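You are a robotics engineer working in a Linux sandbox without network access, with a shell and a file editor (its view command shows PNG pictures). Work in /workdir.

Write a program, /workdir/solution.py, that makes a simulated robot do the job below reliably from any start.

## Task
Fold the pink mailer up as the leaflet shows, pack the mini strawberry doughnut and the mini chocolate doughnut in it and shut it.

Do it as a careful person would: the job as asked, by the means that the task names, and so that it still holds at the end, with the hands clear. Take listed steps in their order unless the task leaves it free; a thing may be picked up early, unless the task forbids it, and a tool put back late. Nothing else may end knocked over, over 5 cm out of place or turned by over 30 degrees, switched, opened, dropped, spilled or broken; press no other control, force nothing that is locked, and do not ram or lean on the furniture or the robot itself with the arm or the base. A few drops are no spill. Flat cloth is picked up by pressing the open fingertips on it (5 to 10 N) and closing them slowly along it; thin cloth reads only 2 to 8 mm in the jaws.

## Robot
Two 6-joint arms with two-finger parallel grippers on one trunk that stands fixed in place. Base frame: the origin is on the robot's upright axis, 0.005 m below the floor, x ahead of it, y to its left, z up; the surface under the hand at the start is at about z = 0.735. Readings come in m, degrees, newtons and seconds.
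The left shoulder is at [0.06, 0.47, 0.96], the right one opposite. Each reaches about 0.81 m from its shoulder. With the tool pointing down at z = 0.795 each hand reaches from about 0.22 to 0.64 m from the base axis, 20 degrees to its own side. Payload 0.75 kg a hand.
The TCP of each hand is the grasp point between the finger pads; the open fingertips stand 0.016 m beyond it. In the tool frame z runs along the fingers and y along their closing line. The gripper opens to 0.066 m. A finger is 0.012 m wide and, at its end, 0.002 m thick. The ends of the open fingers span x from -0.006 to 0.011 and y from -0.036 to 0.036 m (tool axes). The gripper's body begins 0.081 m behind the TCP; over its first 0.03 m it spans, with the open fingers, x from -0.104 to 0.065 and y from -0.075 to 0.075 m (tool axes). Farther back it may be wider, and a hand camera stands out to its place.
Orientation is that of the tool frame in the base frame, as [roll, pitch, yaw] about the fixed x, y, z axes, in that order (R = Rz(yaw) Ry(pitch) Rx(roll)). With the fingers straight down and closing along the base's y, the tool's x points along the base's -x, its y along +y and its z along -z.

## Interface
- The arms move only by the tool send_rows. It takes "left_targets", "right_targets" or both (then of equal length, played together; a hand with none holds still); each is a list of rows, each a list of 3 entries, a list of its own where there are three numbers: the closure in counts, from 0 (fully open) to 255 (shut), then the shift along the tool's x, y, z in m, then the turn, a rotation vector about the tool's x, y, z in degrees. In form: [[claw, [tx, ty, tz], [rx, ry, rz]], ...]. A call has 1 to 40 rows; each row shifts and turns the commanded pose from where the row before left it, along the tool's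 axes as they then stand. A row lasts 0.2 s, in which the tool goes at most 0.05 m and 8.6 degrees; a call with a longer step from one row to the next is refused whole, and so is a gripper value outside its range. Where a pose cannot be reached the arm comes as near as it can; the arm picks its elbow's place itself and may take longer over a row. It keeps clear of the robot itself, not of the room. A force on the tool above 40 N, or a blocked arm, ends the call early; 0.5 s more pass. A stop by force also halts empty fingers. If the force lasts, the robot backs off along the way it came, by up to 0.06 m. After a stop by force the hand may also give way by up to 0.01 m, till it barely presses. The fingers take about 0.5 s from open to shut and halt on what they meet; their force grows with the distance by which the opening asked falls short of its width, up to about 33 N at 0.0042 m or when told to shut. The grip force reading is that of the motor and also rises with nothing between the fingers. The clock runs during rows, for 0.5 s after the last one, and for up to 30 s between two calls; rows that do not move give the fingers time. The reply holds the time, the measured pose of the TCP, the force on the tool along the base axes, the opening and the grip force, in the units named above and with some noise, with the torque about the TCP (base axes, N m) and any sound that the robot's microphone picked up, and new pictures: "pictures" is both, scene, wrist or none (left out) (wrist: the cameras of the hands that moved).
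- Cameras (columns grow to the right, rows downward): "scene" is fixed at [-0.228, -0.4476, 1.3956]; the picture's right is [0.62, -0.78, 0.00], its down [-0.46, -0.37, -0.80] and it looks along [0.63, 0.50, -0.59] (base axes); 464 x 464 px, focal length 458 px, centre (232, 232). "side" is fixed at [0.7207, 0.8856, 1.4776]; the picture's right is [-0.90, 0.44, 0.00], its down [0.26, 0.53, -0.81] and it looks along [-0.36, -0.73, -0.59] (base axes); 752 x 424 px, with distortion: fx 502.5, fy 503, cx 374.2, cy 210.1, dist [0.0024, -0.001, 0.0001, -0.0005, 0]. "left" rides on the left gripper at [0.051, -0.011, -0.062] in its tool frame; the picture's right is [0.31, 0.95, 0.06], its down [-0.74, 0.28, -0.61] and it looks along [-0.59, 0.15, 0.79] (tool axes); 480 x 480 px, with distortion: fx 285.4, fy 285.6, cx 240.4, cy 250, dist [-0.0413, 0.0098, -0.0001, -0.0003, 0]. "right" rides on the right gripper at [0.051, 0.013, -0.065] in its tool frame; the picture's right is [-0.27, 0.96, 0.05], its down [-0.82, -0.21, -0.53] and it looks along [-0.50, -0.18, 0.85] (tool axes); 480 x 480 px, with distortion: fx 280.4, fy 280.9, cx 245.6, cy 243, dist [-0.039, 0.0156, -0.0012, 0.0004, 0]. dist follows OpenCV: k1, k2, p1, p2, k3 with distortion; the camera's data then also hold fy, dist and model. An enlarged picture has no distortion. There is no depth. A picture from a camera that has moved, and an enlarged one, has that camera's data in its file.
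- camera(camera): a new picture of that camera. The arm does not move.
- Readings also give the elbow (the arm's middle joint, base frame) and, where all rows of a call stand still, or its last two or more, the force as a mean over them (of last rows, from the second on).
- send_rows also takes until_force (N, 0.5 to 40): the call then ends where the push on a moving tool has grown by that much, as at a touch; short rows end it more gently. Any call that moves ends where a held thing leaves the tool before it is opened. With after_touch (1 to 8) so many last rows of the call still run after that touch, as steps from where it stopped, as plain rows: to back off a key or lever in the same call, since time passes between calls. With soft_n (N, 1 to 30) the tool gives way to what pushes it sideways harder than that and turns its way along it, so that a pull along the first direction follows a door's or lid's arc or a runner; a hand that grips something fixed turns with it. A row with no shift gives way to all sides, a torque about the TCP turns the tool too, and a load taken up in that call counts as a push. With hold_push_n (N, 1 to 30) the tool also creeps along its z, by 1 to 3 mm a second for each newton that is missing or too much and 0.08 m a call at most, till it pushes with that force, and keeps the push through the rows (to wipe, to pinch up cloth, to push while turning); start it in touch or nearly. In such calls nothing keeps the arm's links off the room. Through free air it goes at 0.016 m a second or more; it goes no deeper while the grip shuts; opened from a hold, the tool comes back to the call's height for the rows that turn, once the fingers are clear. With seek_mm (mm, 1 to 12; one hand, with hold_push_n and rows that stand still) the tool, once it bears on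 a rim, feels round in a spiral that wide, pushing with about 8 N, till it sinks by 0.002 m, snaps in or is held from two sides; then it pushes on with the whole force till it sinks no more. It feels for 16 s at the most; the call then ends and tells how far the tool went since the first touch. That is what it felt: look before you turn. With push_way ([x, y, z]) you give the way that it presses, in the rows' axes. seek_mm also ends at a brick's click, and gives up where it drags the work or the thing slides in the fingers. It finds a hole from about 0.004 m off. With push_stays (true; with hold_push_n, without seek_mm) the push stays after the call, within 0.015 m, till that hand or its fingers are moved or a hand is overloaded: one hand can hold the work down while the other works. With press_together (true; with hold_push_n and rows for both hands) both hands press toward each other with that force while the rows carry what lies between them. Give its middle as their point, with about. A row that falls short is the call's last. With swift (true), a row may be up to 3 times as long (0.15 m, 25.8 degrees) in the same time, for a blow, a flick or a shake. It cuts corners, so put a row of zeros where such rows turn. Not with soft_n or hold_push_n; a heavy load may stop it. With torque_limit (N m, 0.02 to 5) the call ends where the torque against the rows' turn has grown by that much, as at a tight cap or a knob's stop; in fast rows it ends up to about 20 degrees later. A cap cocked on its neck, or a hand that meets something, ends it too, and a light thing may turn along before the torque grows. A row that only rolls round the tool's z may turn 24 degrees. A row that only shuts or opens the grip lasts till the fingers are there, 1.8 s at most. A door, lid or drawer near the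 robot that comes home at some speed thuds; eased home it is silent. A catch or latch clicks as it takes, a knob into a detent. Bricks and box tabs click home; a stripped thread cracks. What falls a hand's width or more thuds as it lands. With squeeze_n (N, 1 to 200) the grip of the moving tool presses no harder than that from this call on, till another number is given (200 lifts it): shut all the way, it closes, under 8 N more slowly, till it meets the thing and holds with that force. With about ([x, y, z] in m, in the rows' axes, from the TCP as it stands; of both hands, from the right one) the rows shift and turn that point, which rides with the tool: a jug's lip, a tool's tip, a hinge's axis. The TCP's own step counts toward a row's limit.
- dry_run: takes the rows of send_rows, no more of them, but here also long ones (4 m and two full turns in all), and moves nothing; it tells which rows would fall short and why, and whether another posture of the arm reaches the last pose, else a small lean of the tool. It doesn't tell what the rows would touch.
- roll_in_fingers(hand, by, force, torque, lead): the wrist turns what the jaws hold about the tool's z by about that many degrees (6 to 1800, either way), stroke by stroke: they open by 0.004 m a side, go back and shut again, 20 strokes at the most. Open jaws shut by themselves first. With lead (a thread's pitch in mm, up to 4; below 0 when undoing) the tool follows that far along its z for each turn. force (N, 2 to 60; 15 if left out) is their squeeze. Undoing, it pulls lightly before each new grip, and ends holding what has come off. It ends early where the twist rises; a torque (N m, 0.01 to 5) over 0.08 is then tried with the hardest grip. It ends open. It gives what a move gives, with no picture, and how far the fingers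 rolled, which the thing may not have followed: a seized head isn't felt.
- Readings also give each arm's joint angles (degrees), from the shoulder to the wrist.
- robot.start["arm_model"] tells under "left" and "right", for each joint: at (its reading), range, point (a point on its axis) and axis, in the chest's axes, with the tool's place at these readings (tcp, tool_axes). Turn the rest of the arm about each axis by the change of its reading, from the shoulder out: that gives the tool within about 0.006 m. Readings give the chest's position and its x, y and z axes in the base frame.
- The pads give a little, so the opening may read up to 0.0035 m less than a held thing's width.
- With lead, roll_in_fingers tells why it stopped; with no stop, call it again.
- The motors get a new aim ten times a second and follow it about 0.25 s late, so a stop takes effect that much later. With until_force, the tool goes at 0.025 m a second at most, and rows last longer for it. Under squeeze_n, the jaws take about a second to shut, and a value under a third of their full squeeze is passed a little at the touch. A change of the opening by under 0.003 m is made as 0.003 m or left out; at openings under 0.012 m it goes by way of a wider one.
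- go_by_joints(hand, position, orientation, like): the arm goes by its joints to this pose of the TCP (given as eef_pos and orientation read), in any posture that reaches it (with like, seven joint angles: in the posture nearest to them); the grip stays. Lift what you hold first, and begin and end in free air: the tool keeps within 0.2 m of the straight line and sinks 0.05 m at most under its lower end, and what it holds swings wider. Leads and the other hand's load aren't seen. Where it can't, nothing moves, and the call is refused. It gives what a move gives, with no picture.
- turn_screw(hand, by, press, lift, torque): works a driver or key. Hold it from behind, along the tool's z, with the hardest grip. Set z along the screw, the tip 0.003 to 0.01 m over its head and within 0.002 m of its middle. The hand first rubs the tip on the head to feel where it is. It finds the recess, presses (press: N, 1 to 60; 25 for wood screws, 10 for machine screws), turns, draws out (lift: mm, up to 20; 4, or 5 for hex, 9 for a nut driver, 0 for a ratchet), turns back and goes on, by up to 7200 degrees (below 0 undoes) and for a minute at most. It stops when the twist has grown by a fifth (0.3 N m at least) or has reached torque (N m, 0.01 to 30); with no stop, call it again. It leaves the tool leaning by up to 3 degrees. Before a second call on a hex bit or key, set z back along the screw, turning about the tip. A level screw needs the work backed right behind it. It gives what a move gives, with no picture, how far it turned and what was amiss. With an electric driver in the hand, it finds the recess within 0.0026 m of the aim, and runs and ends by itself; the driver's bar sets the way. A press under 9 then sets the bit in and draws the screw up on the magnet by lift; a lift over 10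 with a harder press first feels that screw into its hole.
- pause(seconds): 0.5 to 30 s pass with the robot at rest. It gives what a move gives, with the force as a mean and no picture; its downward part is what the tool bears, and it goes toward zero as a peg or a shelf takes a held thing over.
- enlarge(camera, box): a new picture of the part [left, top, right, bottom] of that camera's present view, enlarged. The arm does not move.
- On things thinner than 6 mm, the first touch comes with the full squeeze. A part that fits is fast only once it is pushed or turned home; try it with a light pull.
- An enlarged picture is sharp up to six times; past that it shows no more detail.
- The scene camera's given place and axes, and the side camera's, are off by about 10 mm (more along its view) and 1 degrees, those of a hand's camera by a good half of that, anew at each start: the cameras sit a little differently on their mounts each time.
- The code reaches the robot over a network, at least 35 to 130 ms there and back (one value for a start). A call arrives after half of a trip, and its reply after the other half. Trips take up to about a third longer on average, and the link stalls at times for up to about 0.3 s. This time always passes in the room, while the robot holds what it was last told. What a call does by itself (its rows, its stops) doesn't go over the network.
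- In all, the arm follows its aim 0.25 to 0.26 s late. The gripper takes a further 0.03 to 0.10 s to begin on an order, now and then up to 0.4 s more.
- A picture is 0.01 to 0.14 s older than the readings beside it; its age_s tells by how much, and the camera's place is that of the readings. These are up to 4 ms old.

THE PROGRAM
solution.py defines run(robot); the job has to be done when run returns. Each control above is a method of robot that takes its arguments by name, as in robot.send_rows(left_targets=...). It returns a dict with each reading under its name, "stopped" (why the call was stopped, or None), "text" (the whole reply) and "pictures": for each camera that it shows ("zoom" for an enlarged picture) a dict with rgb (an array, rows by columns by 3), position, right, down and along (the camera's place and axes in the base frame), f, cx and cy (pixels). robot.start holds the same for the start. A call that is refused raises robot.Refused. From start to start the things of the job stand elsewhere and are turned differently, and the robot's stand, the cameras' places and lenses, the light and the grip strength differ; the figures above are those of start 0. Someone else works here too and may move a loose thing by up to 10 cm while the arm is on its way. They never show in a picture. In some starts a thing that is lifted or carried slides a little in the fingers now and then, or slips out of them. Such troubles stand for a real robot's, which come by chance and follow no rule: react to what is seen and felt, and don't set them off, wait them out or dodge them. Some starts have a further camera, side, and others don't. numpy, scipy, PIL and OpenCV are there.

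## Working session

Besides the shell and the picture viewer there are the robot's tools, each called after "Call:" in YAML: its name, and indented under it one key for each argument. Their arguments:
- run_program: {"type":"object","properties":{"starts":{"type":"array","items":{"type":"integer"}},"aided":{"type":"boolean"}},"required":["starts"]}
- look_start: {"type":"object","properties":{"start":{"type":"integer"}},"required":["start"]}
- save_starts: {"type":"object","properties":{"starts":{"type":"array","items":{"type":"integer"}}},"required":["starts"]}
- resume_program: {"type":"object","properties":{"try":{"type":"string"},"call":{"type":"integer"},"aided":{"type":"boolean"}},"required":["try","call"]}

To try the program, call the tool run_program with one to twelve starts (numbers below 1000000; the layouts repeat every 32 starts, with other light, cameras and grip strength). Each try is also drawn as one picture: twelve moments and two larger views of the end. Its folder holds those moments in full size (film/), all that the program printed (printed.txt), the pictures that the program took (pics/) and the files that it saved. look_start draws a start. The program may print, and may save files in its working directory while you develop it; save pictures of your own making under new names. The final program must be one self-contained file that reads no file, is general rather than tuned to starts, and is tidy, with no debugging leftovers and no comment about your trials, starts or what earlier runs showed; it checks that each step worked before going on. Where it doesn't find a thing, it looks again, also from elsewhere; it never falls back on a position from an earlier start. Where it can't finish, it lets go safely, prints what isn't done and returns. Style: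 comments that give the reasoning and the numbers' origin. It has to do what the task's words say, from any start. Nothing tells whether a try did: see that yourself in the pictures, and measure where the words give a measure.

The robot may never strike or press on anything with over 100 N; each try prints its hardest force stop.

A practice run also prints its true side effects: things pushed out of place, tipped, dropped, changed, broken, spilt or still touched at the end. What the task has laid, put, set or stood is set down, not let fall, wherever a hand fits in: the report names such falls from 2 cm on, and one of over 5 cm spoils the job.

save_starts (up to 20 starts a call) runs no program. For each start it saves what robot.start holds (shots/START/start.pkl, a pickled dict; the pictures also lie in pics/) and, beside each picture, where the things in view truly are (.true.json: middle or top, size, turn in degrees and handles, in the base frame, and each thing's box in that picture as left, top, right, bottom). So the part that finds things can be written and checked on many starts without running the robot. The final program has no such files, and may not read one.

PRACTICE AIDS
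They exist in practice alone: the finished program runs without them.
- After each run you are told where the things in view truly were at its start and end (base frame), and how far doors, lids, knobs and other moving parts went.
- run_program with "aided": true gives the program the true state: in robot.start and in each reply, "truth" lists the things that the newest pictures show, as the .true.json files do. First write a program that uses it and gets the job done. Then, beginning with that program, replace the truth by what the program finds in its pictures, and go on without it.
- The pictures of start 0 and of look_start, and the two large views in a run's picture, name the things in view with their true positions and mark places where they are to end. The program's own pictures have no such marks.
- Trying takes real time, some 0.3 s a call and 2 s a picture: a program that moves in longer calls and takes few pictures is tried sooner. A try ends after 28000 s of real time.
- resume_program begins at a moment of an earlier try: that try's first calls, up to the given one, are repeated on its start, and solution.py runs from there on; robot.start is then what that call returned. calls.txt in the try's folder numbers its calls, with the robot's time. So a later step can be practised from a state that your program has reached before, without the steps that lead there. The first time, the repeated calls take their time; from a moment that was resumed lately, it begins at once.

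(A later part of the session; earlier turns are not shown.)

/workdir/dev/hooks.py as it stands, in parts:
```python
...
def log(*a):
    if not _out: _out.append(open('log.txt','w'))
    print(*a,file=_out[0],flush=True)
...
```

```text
truly, parts that move: pink mailer right back ear turns from 90 (shut) to 0 (open) degrees: 0 at the start, -1.9 to 154.4 on the way, 90.5 at the end; pink mailer right lid wing turns from 90 (shut) to 0 (open) degrees: 0 at the start, 0 to 0 on the way, 0 at the end; pink mailer right wall top turns from 90 (shut) to 0 (open) degrees: -0 at the start, -0 to 1.3 on the way, 0.1 at the end; pink mailer right outer wall turns from 90 (shut) to 0 (open) degrees: -0 at the start, -0 to 0.7 on the way, -0 at the end; pink mailer right inner wall turns from 90 (shut) to 0 (open) degrees: -0 at the start, -0 to -0 on the way, -0 at the end; pink mailer left lid wing turns from 90 (shut) to 0 (open) degrees: 0 at the start, 0 to 0 on the way, 0 at the end; pink mailer left back ear turns from 90 (shut) to 0 (open) degrees: 0 at the start, -2.2 to 0 on the way, -1.3 at the end; pink mailer back wall turns from 90 (shut) to 0 (open) degrees: -0 at the start, -0 to 136.1 on the way, 65.7 at the end

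start 5: the program ran to its end; ended at 807 s after 494 calls; force stops 1, the hardest at 49 N; side effects: none; picture: runs/067_start5/film.png
truly, at the start (base frame, m): pink mailer middle [0.275, 0.015, 0.729], turned -55.0 degrees; mini strawberry doughnut middle [0.501, -0.188, 0.741], turned -165.0 degrees; pink mailer inside top [0.279, 0.017, 0.73], turned -55.0 degrees; mini chocolate doughnut middle [0.234, 0.379, 0.741], turned -82.0 degrees; leaflet middle [0.612, 0.282, 0.86], turned -53.0 degrees; pink mailer tuck flap middle [0.473, 0.154, 0.729], turned to -0.0 degrees (shut 90.0, open 0.0); pink mailer left lid wing middle [0.347, 0.197, 0.729], turned to 0.0 degrees (shut 90.0, open 0.0); pink mailer lid middle [0.41, 0.11, 0.729], turned to -0.0 degrees (shut 90.0, open 0.0); pink mailer left back ear middle [0.278, 0.153, 0.729], turned to 0.0 degrees (shut 90.0, open 0.0); pink mailer back wall middle [0.343, 0.063, 0.729], turned to -0.0 degrees (shut 90.0, open 0.0); pink mailer right lid wing middle [0.471, 0.021, 0.729], turned to 0.0 degrees (shut 90.0, open 0.0); pink mailer right outer wall middle [0.349, -0.09, 0.729], turned to -0.0 degrees (shut 90.0, open 0.0); pink mailer right wall top middle [0.372, -0.122, 0.729], turned to -0.0 degrees (shut 90.0, open 0.0); pink mailer right front ear middle [0.272, -0.122, 0.729], turned to -0.0 degrees (shut 90.0, open 0.0); pink mailer right inner wall middle [0.393, -0.153, 0.729], turned to -0.0 degrees (shut 90.0, open 0.0); pink mailer right back ear middle [0.406, -0.029, 0.729], turned to 0.0 degrees (shut 90.0, open 0.0)
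truly, at the end (base frame, m): pink mailer middle [0.357, -0.043, 0.729], turned -92.0 degrees; mini strawberry doughnut middle [0.584, -0.18, 0.741], turned 167.0 degrees; pink mailer inside top [0.361, -0.043, 0.73], turned -92.0 degrees; mini chocolate doughnut middle [0.234, 0.379, 0.741], turned -82.0 degrees; pink mailer right lid wing middle [0.45, -0.153, 0.833], turned to 0.0 degrees (shut 90.0, open 0.0); pink mailer left lid wing middle [0.457, 0.062, 0.833], turned to 0.0 degrees (shut 90.0, open 0.0); pink mailer left front ear middle [0.306, 0.07, 0.762], turned to -1.4 degrees (shut 90.0, open 0.0); pink mailer right front ear middle [0.303, -0.152, 0.763], turned to 9.0 degrees (shut 90.0, open 0.0); pink mailer left inner wall middle [0.363, 0.163, 0.729], turned to 0.0 degrees (shut 90.0, open 0.0); pink mailer right inner wall middle [0.35, -0.248, 0.729], turned to -0.0 degrees (shut 90.0, open 0.0); pink mailer right back ear middle [0.397, -0.134, 0.768], turned to 90.5 degrees (shut 90.0, open 0.0); pink mailer left wall top middle [0.362, 0.125, 0.729], turned to -0.0 degrees (shut 90.0, open 0.0); pink mailer right wall top middle [0.352, -0.21, 0.729], turned to 1.0 degrees (shut 90.0, open 0.0); pink mailer left back ear middle [0.422, 0.066, 0.759], turned to -1.4 degrees (shut 90.0, open 0.0); pink mailer tuck flap middle [0.487, -0.047, 0.905], turned to -0.0 degrees (shut 90.0, open 0.0); pink mailer left outer wall middle [0.361, 0.086, 0.729], turned to 0.1 degrees (shut 90.0, open 0.0)
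truly, parts that move: pink mailer tuck flap turns from 90 (shut) to 0 (open) degrees: -0 at the start, -0 to -0 on the way, -0 at the end; pink mailer left lid wing turns from 90 (shut) to 0 (open) degrees: 0 at the start, 0 to 0 on the way, 0 at the end; pink mailer lid turns from 90 (shut) to 0 (open) degrees: -0 at the start, -0.4 to 0.2 on the way, -0 at the end; pink mailer left back ear turns from 90 (shut) to 0 (open) degrees: 0 at the start, -1.6 to 0 on the way, -1.4 at the end; pink mailer back wall turns from 90 (shut) to 0 (open) degrees: -0 at the start, -0 to 135.6 on the way, 64.9 at the end; pink mailer right lid wing turns from 90 (shut) to 0 (open) degrees: 0 at the start, 0 to 0 on the way, 0 at the end; pink mailer right outer wall turns from 90 (shut) to 0 (open) degrees: -0 at the start, -0 to 0.6 on the way, 0.1 at the end; pink mailer right wall top turns from 90 (shut) to 0 (open) degrees: -0 at the start, -0 to 1.3 on the way, 1 at the end

start 9: the program ran to its end; ended at 924 s after 538 calls; force stops 0; side effects: none; picture: runs/067_start9/film.png
truly, at the start (base frame, m): pink mailer middle [0.274, -0.039, 0.729], turned -107.0 degrees; mini strawberry doughnut middle [0.289, -0.301, 0.742], turned -39.0 degrees; pink mailer inside top [0.278, -0.04, 0.731], turned -107.0 degrees; mini chocolate doughnut middle [0.495, 0.172, 0.742], turned 40.0 degrees; pink mailer right lid wing middle [0.398, -0.19, 0.729], turned to 0.0 degrees (shut 90.0, open 0.0); pink mailer right back ear middle [0.319, -0.169, 0.729], turned to 0.0 degrees (shut 90.0, open 0.0); pink mailer tuck flap middle [0.505, -0.111, 0.729], turned to -0.0 degrees (shut 90.0, open 0.0); pink mailer lid middle [0.431, -0.088, 0.729], turned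 to -0.0 degrees (shut 90.0, open 0.0); pink mailer back wall middle [0.354, -0.064, 0.729], turned to -0.0 degrees (shut 90.0, open 0.0); pink mailer left outer wall middle [0.313, 0.084, 0.729], turned to -0.0 degrees (shut 90.0, open 0.0); pink mailer right wall top middle [0.224, -0.199, 0.729], turned to -0.0 degrees (shut 90.0, open 0.0); leaflet middle [0.681, -0.086, 0.861], turned -104.0 degrees; pink mailer right outer wall middle [0.236, -0.162, 0.729], turned to -0.0 degrees (shut 90.0, open 0.0); pink mailer left wall top middle [0.324, 0.121, 0.729], turned to -0.0 degrees (shut 90.0, open 0.0); pink mailer left front ear middle [0.23, 0.091, 0.729], turned to -0.0 degrees (shut 90.0, open 0.0); pink mailer right inner wall middle [0.213, -0.235, 0.729], turned to -0.0 degrees (shut 90.0, open 0.0)
truly, at the end (base frame, m): pink mailer middle [0.356, -0.035, 0.729], turned -91.0 degrees; mini strawberry doughnut middle [0.428, -0.395, 0.742], turned -41.0 degrees; pink mailer inside top [0.36, -0.035, 0.731], turned -91.0 degrees; mini chocolate doughnut middle [0.495, 0.172, 0.742], turned 40.0 degrees; pink mailer right lid wing middle [0.452, -0.144, 0.834], turned to 0.0 degrees (shut 90.0, open 0.0); pink mailer left lid wing middle [0.456, 0.072, 0.834], turned to 0.0 degrees (shut 90.0, open 0.0); pink mailer left wall top middle [0.358, 0.056, 0.801], turned to 81.0 degrees (shut 90.0, open 0.0); pink mailer right wall top middle [0.355, -0.125, 0.801], turned to 81.1 degrees (shut 90.0, open 0.0); pink mailer left outer wall middle [0.358, 0.059, 0.765], turned to 89.7 degrees (shut 90.0, open 0.0); pink mailer right outer wall middle [0.355, -0.128, 0.765], turned to 89.6 degrees (shut 90.0, open 0.0); pink mailer left inner wall middle [0.358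, 0.052, 0.767], turned to 98.4 degrees (shut 90.0, open 0.0); pink mailer left front ear middle [0.331, 0.056, 0.764], turned to 89.4 degrees (shut 90.0, open 0.0); pink mailer right inner wall middle [0.355, -0.121, 0.767], turned to 98.2 degrees (shut 90.0, open 0.0); pink mailer left back ear middle [0.401, 0.055, 0.769], turned to 89.6 degrees (shut 90.0, open 0.0); pink mailer right back ear middle [0.398, -0.125, 0.769], turned to 89.9 degrees (shut 90.0, open 0.0); pink mailer right front ear middle [0.328, -0.124, 0.764], turned to 89.4 degrees (shut 90.0, open 0.0)
truly, parts that move: pink mailer right lid wing turns from 90 (shut) to 0 (open) degrees: 0 at the start, 0 to 0 on the way, 0 at the end; pink mailer right back ear turns from 90 (shut) to 0 (open) degrees: 0 at the start, -3.6 to 154.9 on the way, 89.9 at the end; pink mailer tuck flap turns from 90 (shut) to 0 (open) degrees: -0 at the start, -0 to -0 on the way, -0 at the end; pink mailer lid turns from 90 (shut) to 0 (open) degrees: -0 at the start, -0.9 to -0 on the way, -0.5 at the end; pink mailer back wall turns from 90 (shut) to 0 (open) degrees: -0 at the start, -0 to 136.7 on the way, 64.4 at the end; pink mailer left outer wall turns from 90 (shut) to 0 (open) degrees: -0 at the start, -0 to 90.6 on the way, 89.7 at the end; pink mailer right wall top turns from 90 (shut) to 0 (open) degrees: -0 at the start, -0.1 to 99.7 on the way, 81.1 at the end; pink mailer right outer wall turns from 90 (shut) to 0 (open) degrees: -0 at the start, -0 to 90.4 on the way, 89.6 at the end

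start 10: the program ran to its end; ended at 1223 s after 685 calls; force stops 0; side effects: none; picture: runs/067_start10/film.png
truly, at the start (base frame, m): pink mailer middle [0.242, -0.035, 0.74], turned -76.0 degrees; mini strawberry doughnut middle [0.286, -0.34, 0.753], turned 97.0 degrees; pink mailer inside top [0.246, -0.034, 0.741], turned -76.0 degrees; mini chocolate doughnut middle [0.485, 0.202, 0.753], turned 133.0 degrees; pink mailer right inner wall middle [0.291, -0.234, 0.74], turned to -0.0 degrees (shut 90.0, open 0.0); pink mailer right wall top middle [0.282, -0.197, 0.74], turned to -0.0 degrees (shut 90.0, open 0.0); pink mailer right back ear middle [0.347, -0.122, 0.74], turned to 0.0 degrees (shut 90.0, open 0.0); pink mailer right outer wall middle [0.273, -0.16, 0.74], turned to -0.0 degrees (shut 90.0, open 0.0); pink mailer right lid wing middle [0.426, -0.1, 0.74], turned to 0.0 degrees (shut 90.0, open 0.0); pink mailer right front ear middle [0.19, -0.162, 0.74], turned to -0.0 degrees (shut 90.0, open 0.0); pink mailer back wall middle [0.322, -0.014, 0.74], turned to -0.0 degrees (shut 90.0, open 0.0); leaflet middle [0.643, -0.198, 0.871], turned -104.0 degrees; pink mailer left back ear middle [0.294, 0.093, 0.74], turned to 0.0 degrees (shut 90.0, open 0.0); pink mailer left outer wall middle [0.211, 0.091, 0.74], turned to -0.0 degrees (shut 90.0, open 0.0); pink mailer lid middle [0.401, 0.005, 0.74], turned to -0.0 degrees (shut 90.0, open 0.0); pink mailer left wall top middle [0.201, 0.128, 0.74], turned to -0.0 degrees (shut 90.0, open 0.0)
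truly, at the end (base frame, m): pink mailer middle [0.351, -0.029, 0.74], turned -88.0 degrees; mini strawberry doughnut middle [0.355, -0.066, 0.756], turned 94.0 degrees; pink mailer inside top [0.355, -0.029, 0.741], turned -88.0 degrees; mini chocolate doughnut middle [0.351, 0.001, 0.756], turned 93.0 degrees; pink mailer left lid wing middle [0.395, 0.081, 0.856], turned to 0.1 degrees (shut 90.0, open 0.0); pink mailer right lid wing middle [0.403, -0.135, 0.856], turned to -0.2 degrees (shut 90.0, open 0.0); pink mailer left wall top middle [0.348, 0.061, 0.811], turned to 94.8 degrees (shut 90.0, open 0.0); pink mailer right wall top middle [0.354, -0.119, 0.811], turned to 92.4 degrees (shut 90.0, open 0.0); pink mailer tuck flap middle [0.4, -0.027, 0.935], turned to -0.0 degrees (shut 90.0, open 0.0); pink mailer left outer wall middle [0.348, 0.065, 0.776], turned to 89.6 degrees (shut 90.0, open 0.0); pink mailer right outer wall middle [0.354, -0.122, 0.776], turned to 89.6 degrees (shut 90.0, open 0.0); pink mailer left inner wall middle [0.348, 0.058, 0.776], turned to 84.6 degrees (shut 90.0, open 0.0); pink mailer right front ear middle [0.328, -0.12, 0.774], turned to 89.4 degrees (shut 90.0, open 0.0); pink mailer right inner wall middle [0.354, -0.115, 0.776], turned to 87.0 degrees (shut 90.0, open 0.0); pink mailer left front ear middle [0.321, 0.06, 0.774], turned to 89.4 degrees (shut 90.0, open 0.0); pink mailer left back ear middle [0.374, 0.062, 0.774], turned to 89.4 degrees (shut 90.0, open 0.0)
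truly, parts that move: pink mailer right inner wall turns from 90 (shut) to 0 (open) degrees: -0 at the start, -0 to 109.8 on the way, 87 at the end; pink mailer right wall top turns from 90 (shut) to 0 (open) degrees: -0 at the start, -0 to 99 on the way, 92.4 at the end; pink mailer right back ear turns from 90 (shut) to 0 (open) degrees: 0 at the start, -2.7 to 154.7 on the way, 89.4 at the end; pink mailer right outer wall turns from 90 (shut) to 0 (open) degrees: -0 at the start, -0 to 90.6 on the way, 89.6 at the end; pink mailer right lid wing turns from 90 (shut) to 0 (open) degrees: 0 at the start, -0.2 to 0 on the way, -0.2 at the end; pink mailer right front ear turns from 90 (shut) to 0 (open) degrees: -0 at the start, -1.4 to 165.3 on the way, 89.4 at the end; pink mailer back wall turns from 90 (shut) to 0 (open) degrees: -0 at the start, -0 to 136.5 on the way, 89.9 at the end; pink mailer left back ear turns from 90 (shut) to 0 (open) degrees: 0 at the start, -3 to 156.4 on the way, 89.4 at the end

start 14: the program ran to its end; ended at 2115 s after 1305 calls; force stops 0; side effects: mini chocolate on the floor; mini chocolate was dropped, not set down; picture: runs/067_start14/film.png
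truly, at the start (base frame, m): pink mailer middle [0.274, -0.198, 0.73], turned -95.0 degrees; mini strawberry doughnut middle [0.462, -0.446, 0.743], turned 130.0 degrees; pink mailer inside top [0.278, -0.199, 0.731], turned -95.0 degrees; mini chocolate doughnut middle [0.479, 0.036, 0.743], turned 135.0 degrees; pink mailer right wall top middle [0.26, -0.366, 0.73], turned to -0.0 degrees (shut 90.0, open 0.0); pink mailer right inner wall middle [0.257, -0.403, 0.73], turned to -0.0 degrees (shut 90.0, open 0.0); pink mailer right outer wall middle [0.263, -0.327, 0.73], turned to -0.0 degrees (shut 90.0, open 0.0); pink mailer right front ear middle [0.184, -0.302, 0.73], turned to -0.0 degrees (shut 90.0, open 0.0); pink mailer right back ear middle [0.346, -0.316, 0.73], turned to 0.0 degrees (shut 90.0, open 0.0); pink mailer right lid wing middle [0.428, -0.32, 0.73], turned to 0.0 degrees (shut 90.0, open 0.0); pink mailer front wall middle [0.192, -0.191, 0.73], turned to -0.0 degrees (shut 90.0, open 0.0); pink mailer back wall middle [0.357, -0.205, 0.73], turned to -0.0 degrees (shut 90.0, open 0.0); pink mailer lid middle [0.438, -0.212, 0.73], turned to -0.0 degrees (shut 90.0, open 0.0); pink mailer left front ear middle [0.202, -0.081, 0.73], turned to -0.0 degrees (shut 90.0, open 0.0); pink mailer tuck flap middle [0.515, -0.219, 0.73], turned to -0.0 degrees (shut 90.0, open 0.0); pink mailer left back ear middle [0.364, -0.095, 0.73], turned to 0.0 degrees (shut 90.0, open 0.0)
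truly, at the end (base frame, m): pink mailer middle [0.353, -0.05, 0.73], turned -86.0 degrees; mini strawberry doughnut middle [0.355, -0.086, 0.746], turned 91.0 degrees; pink mailer inside top [0.357, -0.05, 0.731], turned -86.0 degrees; pink mailer left lid wing middle [0.395, 0.06, 0.845], turned to 1.4 degrees (shut 90.0, open 0.0); pink mailer right lid wing middle [0.41, -0.155, 0.845], turned to -1.5 degrees (shut 90.0, open 0.0); pink mailer left wall top middle [0.347, 0.04, 0.801], turned to 94.7 degrees (shut 90.0, open 0.0); pink mailer right wall top middle [0.358, -0.14, 0.801], turned to 94.8 degrees (shut 90.0, open 0.0); pink mailer tuck flap middle [0.405, -0.047, 0.924], turned to -0.0 degrees (shut 90.0, open 0.0); pink mailer left outer wall middle [0.347, 0.043, 0.766], turned to 89.6 degrees (shut 90.0, open 0.0); pink mailer right outer wall middle [0.359, -0.144, 0.766], turned to 89.6 degrees (shut 90.0, open 0.0); pink mailer right front ear middle [0.332, -0.142, 0.764], turned to 89.4 degrees (shut 90.0, open 0.0); pink mailer left inner wall middle [0.347, 0.036, 0.766], turned to 84.7 degrees (shut 90.0, open 0.0); pink mailer left back ear middle [0.374, 0.041, 0.764], turned to 89.4 degrees (shut 90.0, open 0.0); pink mailer right inner wall middle [0.358, -0.137, 0.766], turned to 84.6 degrees (shut 90.0, open 0.0); pink mailer right back ear middle [0.385, -0.139, 0.764], turned to 89.4 degrees (shut 90.0, open 0.0); pink mailer lid middle [0.402, -0.047, 0.847], turned to -1.5 degrees (shut 90.0, open 0.0)
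truly, parts that move: pink mailer right wall top turns from 90 (shut) to 0 (open) degrees: -0 at the start, -0 to 99.2 on the way, 94.8 at the end; pink mailer right inner wall turns from 90 (shut) to 0 (open) degrees: -0 at the start, -0 to 110.3 on the way, 84.6 at the end; pink mailer right outer wall turns from 90 (shut) to 0 (open) degrees: -0 at the start, -0 to 90.6 on the way, 89.6 at the end; pink mailer right front ear turns from 90 (shut) to 0 (open) degrees: -0 at the start, -1.7 to 166.6 on the way, 89.4 at the end; pink mailer right back ear turns from 90 (shut) to 0 (open) degrees: 0 at the start, -1.6 to 152.4 on the way, 89.4 at the end; pink mailer right lid wing turns from 90 (shut) to 0 (open) degrees: 0 at the start, -2.5 to 0 on the way, -1.5 at the end; pink mailer front wall turns from 90 (shut) to 0 (open) degrees: -0 at the start, -0 to 135.8 on the way, 90.2 at the end; pink mailer back wall turns from 90 (shut) to 0 (open) degrees: -0 at the start, -0 to 135.6 on the way, 89.5 at the end

start 16: the program ran to its end; ended at 707 s after 457 calls; force stops 0; side effects: none; picture: runs/067_start16/film.png
truly, at the start (base frame, m): pink mailer middle [0.341, 0.099, 0.734], turned -77.0 degrees; mini strawberry doughnut middle [0.43, -0.265, 0.747], turned 111.0 degrees; pink mailer inside top [0.345, 0.099, 0.735], turned -77.0 degrees; mini chocolate doughnut middle [0.509, 0.283, 0.747], turned 120.0 degrees; pink mailer left back ear middle [0.395, 0.225, 0.734], turned to 0.0 degrees (shut 90.0, open 0.0); pink mailer left outer wall middle [0.311, 0.224, 0.734], turned to -0.0 degrees (shut 90.0, open 0.0); pink mailer left wall top middle [0.302, 0.262, 0.734], turned to -0.0 degrees (shut 90.0, open 0.0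); pink mailer back wall middle [0.422, 0.118, 0.734], turned to -0.0 degrees (shut 90.0, open 0.0); pink mailer left lid wing middle [0.475, 0.241, 0.734], turned to 0.0 degrees (shut 90.0, open 0.0); pink mailer left inner wall middle [0.294, 0.299, 0.734], turned to -0.0 degrees (shut 90.0, open 0.0); pink mailer left front ear middle [0.236, 0.187, 0.734], turned to -0.0 degrees (shut 90.0, open 0.0); pink mailer lid middle [0.501, 0.137, 0.734], turned to -0.0 degrees (shut 90.0, open 0.0); pink mailer front wall middle [0.261, 0.079, 0.734], turned to -0.0 degrees (shut 90.0, open 0.0); pink mailer right front ear middle [0.288, -0.028, 0.734], turned to -0.0 degrees (shut 90.0, open 0.0); pink mailer right wall top middle [0.38, -0.065, 0.734], turned to -0.0 degrees (shut 90.0, open 0.0); pink mailer right outer wall middle [0.371, -0.027, 0.734], turned to -0.0 degrees (shut 90.0, open 0.0)
truly, at the end (base frame, m): pink mailer middle [0.359, 0.065, 0.734], turned -92.0 degrees; mini strawberry doughnut middle [0.434, -0.304, 0.747], turned 111.0 degrees; pink mailer inside top [0.363, 0.065, 0.735], turned -92.0 degrees; mini chocolate doughnut middle [0.538, 0.286, 0.747], turned 121.0 degrees; pink mailer right lid wing middle [0.454, -0.046, 0.838], turned to -0.7 degrees (shut 90.0, open 0.0); pink mailer left lid wing middle [0.461, 0.17, 0.838], turned to 0.0 degrees (shut 90.0, open 0.0); pink mailer right front ear middle [0.305, -0.043, 0.768], turned to 9.9 degrees (shut 90.0, open 0.0); pink mailer left front ear middle [0.308, 0.178, 0.767], turned to -0.8 degrees (shut 90.0, open 0.0); pink mailer right inner wall middle [0.353, -0.14, 0.735], turned to 0.1 degrees (shut 90.0, open 0.0); pink mailer right back ear middle [0.4, -0.026, 0.774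], turned to 90.4 degrees (shut 90.0, open 0.0); pink mailer left inner wall middle [0.366, 0.271, 0.734], turned to 0.0 degrees (shut 90.0, open 0.0); pink mailer right wall top middle [0.354, -0.102, 0.734], turned to 0.7 degrees (shut 90.0, open 0.0); pink mailer left wall top middle [0.365, 0.233, 0.734], turned to -0.0 degrees (shut 90.0, open 0.0); pink mailer left back ear middle [0.425, 0.174, 0.764], turned to -1.3 degrees (shut 90.0, open 0.0); pink mailer right outer wall middle [0.355, -0.064, 0.734], turned to 0.0 degrees (shut 90.0, open 0.0); pink mailer tuck flap middle [0.492, 0.061, 0.909], turned to 0.0 degrees (shut 90.0, open 0.0)
truly, parts that move: pink mailer left back ear turns from 90 (shut) to 0 (open) degrees: 0 at the start, -2.1 to 0 on the way, -1.3 at the end; pink mailer left outer wall turns from 90 (shut) to 0 (open) degrees: -0 at the start, -0 to 0.1 on the way, 0 at the end; pink mailer left wall top turns from 90 (shut) to 0 (open) degrees: -0 at the start, -0.1 to -0 on the way, -0 at the end; pink mailer back wall turns from 90 (shut) to 0 (open) degrees: -0 at the start, -0 to 136 on the way, 64.3 at the end; pink mailer left lid wing turns from 90 (shut) to 0 (open) degrees: 0 at the start, 0 to 0 on the way, 0 at the end; pink mailer left inner wall turns from 90 (shut) to 0 (open) degrees: -0 at the start, -0 to 0.1 on the way, 0 at the end; pink mailer left front ear turns from 90 (shut) to 0 (open) degrees: -0 at the start, -0.9 to -0 on the way, -0.8 at the end; pink mailer lid turns from 90 (shut) to 0 (open) degrees: -0 at the start, -0.8 to -0 on the way, -0.6 at the end

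start 22: the program ran to its end; ended at 1109 s after 648 calls; force stops 0; side effects: none; picture: runs/067_start22/film.png
truly, at the start (base frame, m): pink mailer middle [0.275, -0.093, 0.723], turned -107.0 degrees; mini strawberry doughnut middle [0.418, 0.084, 0.736], turned -17.0 degrees; pink mailer inside top [0.279, -0.094, 0.724], turned -107.0 degrees; mini chocolate doughnut middle [0.313, -0.335, 0.736], turned 128.0 degrees; pink mailer left back ear middle [0.385, -0.011, 0.723], turned to 0.0 degrees (shut 90.0, open 0.0); pink mailer left wall top middle [0.323, 0.068, 0.723], turned to -0.0 degrees (shut 90.0, open 0.0); pink mailer left inner wall middle [0.334, 0.104, 0.723], turned to -0.0 degrees (shut 90.0, open 0.0); pink mailer left outer wall middle [0.312, 0.03, 0.723], turned to -0.0 degrees (shut 90.0, open 0.0); pink mailer left lid wing middle [0.462, -0.037, 0.723], turned to 0.0 degrees (shut 90.0, open 0.0); pink mailer left front ear middle [0.229, 0.036, 0.723], turned to -0.0 degrees (shut 90.0, open 0.0); pink mailer back wall middle [0.355, -0.117, 0.723], turned to -0.0 degrees (shut 90.0, open 0.0); pink mailer lid middle [0.433, -0.141, 0.723], turned to -0.0 degrees (shut 90.0, open 0.0); pink mailer right lid wing middle [0.4, -0.244, 0.723], turned to 0.0 degrees (shut 90.0, open 0.0); pink mailer tuck flap middle [0.507, -0.163, 0.723], turned to -0.0 degrees (shut 90.0, open 0.0); pink mailer front wall middle [0.196, -0.069, 0.723], turned to -0.0 degrees (shut 90.0, open 0.0); leaflet middle [0.645, -0.153, 0.854], turned -102.0 degrees
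truly, at the end (base frame, m): pink mailer middle [0.348, -0.01, 0.723], turned -89.0 degrees; mini strawberry doughnut middle [0.576, 0.152, 0.736], turned 6.0 degrees; pink mailer inside top [0.352, -0.01, 0.724], turned -89.0 degrees; mini chocolate doughnut middle [0.312, -0.43, 0.736], turned 126.0 degrees; pink mailer left lid wing middle [0.418, 0.099, 0.836], turned to 1.4 degrees (shut 90.0, open 0.0); pink mailer right lid wing middle [0.424, -0.116, 0.835], turned to -0.0 degrees (shut 90.0, open 0.0); pink mailer right wall top middle [0.35, -0.101, 0.794], turned to 81.9 degrees (shut 90.0, open 0.0); pink mailer left wall top middle [0.346, 0.08, 0.794], turned to 81.9 degrees (shut 90.0, open 0.0); pink mailer tuck flap middle [0.439, -0.008, 0.912], turned to -0.0 degrees (shut 90.0, open 0.0); pink mailer right outer wall middle [0.35, -0.104, 0.758], turned to 89.6 degrees (shut 90.0, open 0.0); pink mailer left outer wall middle [0.346, 0.083, 0.758], turned to 89.6 degrees (shut 90.0, open 0.0); pink mailer right inner wall middle [0.35, -0.097, 0.76], turned to 97.5 degrees (shut 90.0, open 0.0); pink mailer left inner wall middle [0.346, 0.076, 0.76], turned to 97.4 degrees (shut 90.0, open 0.0); pink mailer left back ear middle [0.381, 0.08, 0.76], turned to 89.8 degrees (shut 90.0, open 0.0); pink mailer right front ear middle [0.324, -0.101, 0.757], turned to 89.4 degrees (shut 90.0, open 0.0); pink mailer right back ear middle [0.385, -0.1, 0.76], turned to 89.8 degrees (shut 90.0, open 0.0)
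truly, parts that move: pink mailer left back ear turns from 90 (shut) to 0 (open) degrees: 0 at the start, -3.3 to 150.6 on the way, 89.8 at the end; pink mailer left wall top turns from 90 (shut) to 0 (open) degrees: -0 at the start, -0 to 98.9 on the way, 81.9 at the end; pink mailer left inner wall turns from 90 (shut) to 0 (open) degrees: -0 at the start, -0 to 99.9 on the way, 97.4 at the end; pink mailer left outer wall turns from 90 (shut) to 0 (open) degrees: -0 at the start, -0 to 90.4 on the way, 89.6 at the end; pink mailer left lid wing turns from 90 (shut) to 0 (open) degrees: 0 at the start, 0 to 4 on the way, 1.4 at the end; pink mailer left front ear turns from 90 (shut) to 0 (open) degrees: -0 at the start, -0.1 to 156.8 on the way, 89.4 at the end; pink mailer back wall turns from 90 (shut) to 0 (open) degrees: -0 at the start, -0 to 136.4 on the way, 77.1 at the end; pink mailer lid turns from 90 (shut) to 0 (open) degrees: -0 at the start, -0.6 to 0.3 on the way, -0.1 at the end

start 26: the program ran to its end; ended at 1019 s after 603 calls; force stops 0; side effects: none; picture: runs/067_start26/film.png
truly, at the start (base frame, m): pink mailer middle [0.337, 0.201, 0.737], turned -95.0 degrees; mini strawberry doughnut middle [0.464, 0.395, 0.75], turned -157.0 degrees; pink mailer inside top [0.341, 0.201, 0.739], turned -95.0 degrees; mini chocolate doughnut middle [0.488, -0.086, 0.75], turned -34.0 degrees; pink mailer right inner wall middle [0.321, -0.004, 0.737], turned to -0.0 degrees (shut 90.0, open 0.0); pink mailer left outer wall middle [0.347, 0.33, 0.737], turned to -0.0 degrees (shut 90.0, open 0.0); pink mailer left front ear middle [0.265, 0.318, 0.737], turned to -0.0 degrees (shut 90.0, open 0.0); pink mailer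 right wall top middle [0.324, 0.034, 0.737], turned to -0.0 degrees (shut 90.0, open 0.0); pink mailer left wall top middle [0.351, 0.368, 0.737], turned to -0.0 degrees (shut 90.0, open 0.0); pink mailer right outer wall middle [0.327, 0.073, 0.737], turned to -0.0 degrees (shut 90.0, open 0.0); pink mailer left inner wall middle [0.354, 0.406, 0.737], turned to -0.0 degrees (shut 90.0, open 0.0); pink mailer right front ear middle [0.247, 0.097, 0.737], turned to -0.0 degrees (shut 90.0, open 0.0); pink mailer left back ear middle [0.427, 0.305, 0.737], turned to 0.0 degrees (shut 90.0, open 0.0); pink mailer front wall middle [0.255, 0.208, 0.737], turned to -0.0 degrees (shut 90.0, open 0.0); pink mailer right back ear middle [0.41, 0.084, 0.737], turned to 0.0 degrees (shut 90.0, open 0.0); pink mailer back wall middle [0.42, 0.195, 0.737], turned to -0.0 degrees (shut 90.0, open 0.0)
truly, at the end (base frame, m): pink mailer middle [0.348, 0.026, 0.737], turned -86.0 degrees; mini strawberry doughnut middle [0.464, 0.395, 0.75], turned -157.0 degrees; pink mailer inside top [0.352, 0.026, 0.739], turned -86.0 degrees; mini chocolate doughnut middle [0.518, -0.149, 0.75], turned -38.0 degrees; pink mailer left lid wing middle [0.413, 0.139, 0.85], turned to 1.4 degrees (shut 90.0, open 0.0); pink mailer right lid wing middle [0.428, -0.077, 0.85], turned to 0.0 degrees (shut 90.0, open 0.0); pink mailer left wall top middle [0.341, 0.116, 0.809], turned to 82.0 degrees (shut 90.0, open 0.0); pink mailer right wall top middle [0.354, -0.064, 0.809], turned to 82.0 degrees (shut 90.0, open 0.0); pink mailer tuck flap middle [0.438, 0.032, 0.927], turned to -0.0 degrees (shut 90.0, open 0.0); pink mailer left outer wall middle [0.341, 0.119, 0.773], turned to 89.6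 degrees (shut 90.0, open 0.0); pink mailer left back ear middle [0.376, 0.118, 0.775], turned to 89.8 degrees (shut 90.0, open 0.0); pink mailer left inner wall middle [0.342, 0.112, 0.775], turned to 97.4 degrees (shut 90.0, open 0.0); pink mailer right outer wall middle [0.354, -0.067, 0.773], turned to 89.6 degrees (shut 90.0, open 0.0); pink mailer right inner wall middle [0.354, -0.06, 0.775], turned to 97.3 degrees (shut 90.0, open 0.0); pink mailer right front ear middle [0.327, -0.066, 0.771], turned to 89.4 degrees (shut 90.0, open 0.0); pink mailer right back ear middle [0.388, -0.061, 0.775], turned to 89.8 degrees (shut 90.0, open 0.0)
truly, parts that move: pink mailer right inner wall turns from 90 (shut) to 0 (open) degrees: -0 at the start, -0 to 99.8 on the way, 97.3 at the end; pink mailer left outer wall turns from 90 (shut) to 0 (open) degrees: -0 at the start, -0 to 90.5 on the way, 89.6 at the end; pink mailer left front ear turns from 90 (shut) to 0 (open) degrees: -0 at the start, -0.2 to 161.4 on the way, 89.4 at the end; pink mailer right wall top turns from 90 (shut) to 0 (open) degrees: -0 at the start, -0 to 99.6 on the way, 82 at the end; pink mailer left wall top turns from 90 (shut) to 0 (open) degrees: -0 at the start, -0.1 to 99.3 on the way, 82 at the end; pink mailer right outer wall turns from 90 (shut) to 0 (open) degrees: -0 at the start, -0 to 90.7 on the way, 89.6 at the end; pink mailer left inner wall turns from 90 (shut) to 0 (open) degrees: -0 at the start, -0 to 100.6 on the way, 97.4 at the end; pink mailer right front ear turns from 90 (shut) to 0 (open) degrees: -0 at the start, -1.1 to 171.2 on the way, 89.4 at the end

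start 28: the program ran to its end; ended at 1303 s after 728 calls; force stops 0; side effects: none; picture: runs/067_start28/film.png
truly, at the start (base frame, m): pink mailer middle [0.379, -0.125, 0.729], turned -100.0 degrees; mini strawberry doughnut middle [0.507, 0.1, 0.742], turned 107.0 degrees; pink mailer inside top [0.383, -0.125, 0.731], turned -100.0 degrees; mini chocolate doughnut middle [0.533, -0.326, 0.742], turned -66.0 degrees; pink mailer left wall top middle [0.407, 0.041, 0.729], turned to -0.0 degrees (shut 90.0, open 0.0); pink mailer left front ear middle [0.317, -0.002, 0.729], turned to -0.0 degrees (shut 90.0, open 0.0); pink mailer left outer wall middle [0.401, 0.003, 0.729], turned to -0.0 degrees (shut 90.0, open 0.0); pink mailer left inner wall middle [0.414, 0.078, 0.729], turned to -0.0 degrees (shut 90.0, open 0.0); pink mailer right back ear middle [0.441, -0.247, 0.729], turned to 0.0 degrees (shut 90.0, open 0.0); pink mailer right wall top middle [0.351, -0.29, 0.729], turned to -0.0 degrees (shut 90.0, open 0.0); pink mailer right outer wall middle [0.358, -0.252, 0.729], turned to -0.0 degrees (shut 90.0, open 0.0); pink mailer right inner wall middle [0.345, -0.328, 0.729], turned to -0.0 degrees (shut 90.0, open 0.0); pink mailer right lid wing middle [0.522, -0.258, 0.729], turned to 0.0 degrees (shut 90.0, open 0.0); pink mailer left back ear middle [0.478, -0.029, 0.729], turned to 0.0 degrees (shut 90.0, open 0.0); pink mailer front wall middle [0.298, -0.111, 0.729], turned to -0.0 degrees (shut 90.0, open 0.0); pink mailer right front ear middle [0.281, -0.22, 0.729], turned to -0.0 degrees (shut 90.0, open 0.0)
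truly, at the end (base frame, m): pink mailer middle [0.344, -0.045, 0.729], turned -91.0 degrees; mini strawberry doughnut middle [0.342, -0.017, 0.745], turned 175.0 degrees; pink mailer inside top [0.348, -0.046, 0.731], turned -91.0 degrees; mini chocolate doughnut middle [0.34, -0.085, 0.745], turned -82.0 degrees; pink mailer right lid wing middle [0.39, -0.154, 0.845], turned to 0.4 degrees (shut 90.0, open 0.0); pink mailer left lid wing middle [0.395, 0.061, 0.845], turned to -1.4 degrees (shut 90.0, open 0.0); pink mailer right wall top middle [0.342, -0.136, 0.8], turned to 94.9 degrees (shut 90.0, open 0.0); pink mailer left wall top middle [0.345, 0.045, 0.8], turned to 94.1 degrees (shut 90.0, open 0.0); pink mailer tuck flap middle [0.394, -0.046, 0.924], turned to 0.0 degrees (shut 90.0, open 0.0); pink mailer right outer wall middle [0.342, -0.139, 0.765], turned to 89.6 degrees (shut 90.0, open 0.0); pink mailer left outer wall middle [0.345, 0.048, 0.765], turned to 89.6 degrees (shut 90.0, open 0.0); pink mailer right inner wall middle [0.342, -0.132, 0.765], turned to 84.5 degrees (shut 90.0, open 0.0); pink mailer left front ear middle [0.319, 0.045, 0.763], turned to 89.4 degrees (shut 90.0, open 0.0); pink mailer right front ear middle [0.315, -0.135, 0.763], turned to 89.4 degrees (shut 90.0, open 0.0); pink mailer left inner wall middle [0.345, 0.041, 0.765], turned to 85.3 degrees (shut 90.0, open 0.0); pink mailer right back ear middle [0.369, -0.136, 0.763], turned to 89.4 degrees (shut 90.0, open 0.0)
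truly, parts that move: pink mailer left wall top turns from 90 (shut) to 0 (open) degrees: -0 at the start, -0.1 to 99.7 on the way, 94.1 at the end; pink mailer left front ear turns from 90 (shut) to 0 (open) degrees: -0 at the start, -0.9 to 168.5 on the way, 89.4 at the end; pink mailer left outer wall turns from 90 (shut) to 0 (open) degrees: -0 at the start, -0 to 90.6 on the way, 89.6 at the end; pink mailer left inner wall turns from 90 (shut) to 0 (open) degrees: -0 at the start, -0 to 109.7 on the way, 85.3 at the end; pink mailer right back ear turns from 90 (shut) to 0 (open) degrees: 0 at the start, -2.9 to 154.4 on the way, 89.4 at the end; pink mailer right wall top turns from 90 (shut) to 0 (open) degrees: -0 at the start, -0.1 to 99.5 on the way, 94.9 at the end; pink mailer right outer wall turns from 90 (shut) to 0 (open) degrees: -0 at the start, -0 to 90.6 on the way, 89.6 at the end; pink mailer right inner wall turns from 90 (shut) to 0 (open) degrees: -0 at the start, -0 to 108.7 on the way, 84.5 at the end

start 29: the program ran to its end; ended at 2160 s after 1303 calls; force stops 0; side effects: mini chocolate on the floor; mini chocolate was dropped, not set down; picture: runs/067_start29/film.png
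truly, at the start (base frame, m): pink mailer middle [0.302, -0.149, 0.735], turned -95.0 degrees; mini strawberry doughnut middle [0.516, -0.454, 0.748], turned 20.0 degrees; pink mailer inside top [0.306, -0.149, 0.737], turned -95.0 degrees; mini chocolate doughnut middle [0.602, 0.064, 0.748], turned -88.0 degrees; pink mailer left wall top middle [0.316, 0.019, 0.735], turned to -0.0 degrees (shut 90.0, open 0.0); pink mailer left outer wall middle [0.313, -0.02, 0.735], turned to -0.0 degrees (shut 90.0, open 0.0); pink mailer left inner wall middle [0.319, 0.056, 0.735], turned to -0.0 degrees (shut 90.0, open 0.0); pink mailer left back ear middle [0.392, -0.045, 0.735], turned to 0.0 degrees (shut 90.0, open 0.0); pink mailer right back ear middle [0.375, -0.266, 0.735], turned to 0.0 degrees (shut 90.0, open 0.0); pink mailer left front ear middle [0.23, -0.032, 0.735], turned to -0.0 degrees (shut 90.0, open 0.0); pink mailer left lid wing middle [0.474, -0.054, 0.735], turned to 0.0 degrees (shut 90.0, open 0.0); pink mailer right lid wing middle [0.456, -0.269, 0.735], turned to 0.0 degrees (shut 90.0, open 0.0); pink mailer right inner wall middle [0.286, -0.354, 0.735], turned to -0.0 degrees (shut 90.0, open 0.0); pink mailer right wall top middle [0.289, -0.316, 0.735], turned to -0.0 degrees (shut 90.0, open 0.0); pink mailer right outer wall middle [0.292, -0.277, 0.735], turned to -0.0 degrees (shut 90.0, open 0.0); pink mailer back wall middle [0.385, -0.155, 0.735], turned to -0.0 degrees (shut 90.0, open 0.0)
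truly, at the end (base frame, m): pink mailer middle [0.35, -0.027, 0.735], turned -95.0 degrees; mini strawberry doughnut middle [0.349, -0.065, 0.751], turned 92.0 degrees; pink mailer inside top [0.354, -0.028, 0.737], turned -95.0 degrees; pink mailer right lid wing middle [0.389, -0.139, 0.851], turned to 0.3 degrees (shut 90.0, open 0.0); pink mailer left lid wing middle [0.408, 0.076, 0.851], turned to -1.4 degrees (shut 90.0, open 0.0); pink mailer right wall top middle [0.342, -0.117, 0.806], turned to 94.9 degrees (shut 90.0, open 0.0); pink mailer left wall top middle [0.358, 0.062, 0.806], turned to 94.5 degrees (shut 90.0, open 0.0); pink mailer tuck flap middle [0.4, -0.032, 0.93], turned to -0.0 degrees (shut 90.0, open 0.0); pink mailer right outer wall middle [0.341, -0.121, 0.771], turned to 89.6 degrees (shut 90.0, open 0.0); pink mailer left outer wall middle [0.358, 0.066, 0.771], turned to 89.6 degrees (shut 90.0, open 0.0); pink mailer left front ear middle [0.331, 0.065, 0.769], turned to 89.4 degrees (shut 90.0, open 0.0); pink mailer left inner wall middle [0.357, 0.059, 0.771], turned to 84.9 degrees (shut 90.0, open 0.0); pink mailer right inner wall middle [0.342, -0.113, 0.771], turned to 84.5 degrees (shut 90.0, open 0.0); pink mailer right back ear middle [0.368, -0.12, 0.769], turned to 89.4 degrees (shut 90.0, open 0.0); pink mailer left back ear middle [0.384, 0.06, 0.769], turned to 89.4 degrees (shut 90.0, open 0.0); pink mailer lid middle [0.398, -0.032, 0.852], turned to -1.0 degrees (shut 90.0, open 0.0)
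truly, parts that move: pink mailer left wall top turns from 90 (shut) to 0 (open) degrees: -0 at the start, -0 to 99.3 on the way, 94.5 at the end; pink mailer left outer wall turns from 90 (shut) to 0 (open) degrees: -0 at the start, -0 to 90.6 on the way, 89.6 at the end; pink mailer left inner wall turns from 90 (shut) to 0 (open) degrees: -0 at the start, -0 to 106 on the way, 84.9 at the end; pink mailer left back ear turns from 90 (shut) to 0 (open) degrees: 0 at the start, -2.7 to 156 on the way, 89.4 at the end; pink mailer right back ear turns from 90 (shut) to 0 (open) degrees: 0 at the start, -3.2 to 154.1 on the way, 89.4 at the end; pink mailer left front ear turns from 90 (shut) to 0 (open) degrees: -0 at the start, -1.2 to 168.2 on the way, 89.4 at the end; pink mailer left lid wing turns from 90 (shut) to 0 (open) degrees: 0 at the start, -3.1 to 0 on the way, -1.4 at the end; pink mailer right lid wing turns from 90 (shut) to 0 (open) degrees: 0 at the start, -0.2 to 7 on the way, 0.3 at the end
```

```bash
cd /workdir
cat > dev/lg <<'E'
#!/bin/sh
# dev/lg RUN START : compact log
sed 's/  */ /g; s/\[ /[/g; s/ \]/]/g; s/\. / /g; s/\.\]/]/g; s/Trying again: //; s/achieve:[0-9]* < //g' /workdir/runs/$1_start$2/log.txt
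E
chmod +x dev/lg; for s in 0 2 3 5 9 10 14 16 22 26 28 29; do echo "== $s $(dev/lg 067 $s | grep '^place')"; dev/lg 067 $s | grep -E 'PRINT|Trouble|Error' | uniq -c | cut -c5-190; done
```

```text
== 0 place 0.0 side -1 table -508.0 flat 310.0
  1 PRINT a doughnut has been missed or has slipped out
  1 save:1954 < exp:2002 PicklingError("Can't pickle <class '<run_path>.Doughnut'>: import of module '<run_path>' failed")
== 2 place 0.0 side 1 table -372.0 flat 264.0
  2 PRINT a move was refused: it found no way there; nothing moved
  1 PRINT a move was cut short: out of reach
  1 fold:1633 < raise_walls:1749 < exp:2002 Trouble('it is not so that the crease front is folded')
== 3 place 45.0 side -1 table -404.0 flat 260.0
  3 PRINT a move was refused: it found no way there; nothing moved
  1 fold:1633 < fold_ears:1754 < exp:2002 Trouble("it is not so that the crease ('front ear', -1) is folded")
== 5 place -45.0 side -1 table -400.0 flat 273.0
  1 PRINT a move was cut short: stopped in row 13 (right hand): the force on the tool passed its limit at 49 N (the readings are from after the stop); the commanded pose is now the measu
  3 PRINT a move was refused: it found no way there; nothing moved
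  1 fold:1633 < fold_ears:1754 < exp:2002 Trouble("it is not so that the crease ('front ear', -1) is folded")
== 9 place -30.0 side -1 table -444.0 flat 274.0
  1 PRINT the right hand has no room at [481 -191 833]
  1 PRINT the right hand has no room at [479 -190 833]
  1 PRINT the right hand has no room at [478 -189 832]
  1 fold:1633 < finish_box:1764 < exp:2002 Trouble('it is not so that the crease back is folded')
== 10 place -30.0 side 1 table -356.0 flat 260.0
  1 save:1954 < exp:2002 PicklingError("Can't pickle <class '<run_path>.Doughnut'>: import of module '<run_path>' failed")
== 14 place -30.0 side 1 table -412.0 flat 277.0
  2 PRINT Looking again: the flat blank is not seen well enough
  2 PRINT a doughnut has been missed or has slipped out
  6 PRINT a doughnut is not found
  1 pack_doughnuts:1784 < exp:2002 Trouble('it is not so that both doughnuts are in the box')
== 16 place 60.0 side -1 table -432.0 flat 310.0
  3 PRINT a move was refused: it found no way there; nothing moved
  1 fold:1633 < fold_ears:1754 < exp:2002 Trouble("it is not so that the crease ('front ear', -1) is folded")
== 22 place 0.0 side 1 table -460.0 flat 277.0
  1 fold:1633 < finish_box:1764 < exp:2002 Trouble('it is not so that the crease back is folded')
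== 26 place 30.0 side 1 table -492.0 flat 310.0
  1 PRINT a doughnut has been missed or has slipped out
  1 fold:1633 < finish_box:1764 < exp:2002 Trouble('it is not so that the crease back is folded')
== 28 place -45.0 side -1 table -400.0 flat 310.0
  1 PRINT a doughnut has been missed or has slipped out
  1 save:1954 < exp:2002 PicklingError("Can't pickle <class '<run_path>.Doughnut'>: import of module '<run_path>' failed")
== 29 place -30.0 side -1 table -396.0 flat 300.0
  1 PRINT a doughnut has been missed or has slipped out
  8 PRINT a doughnut is not found
  1 pack_doughnuts:1784 < exp:2002 Trouble('it is not so that both doughnuts are in the box')
```

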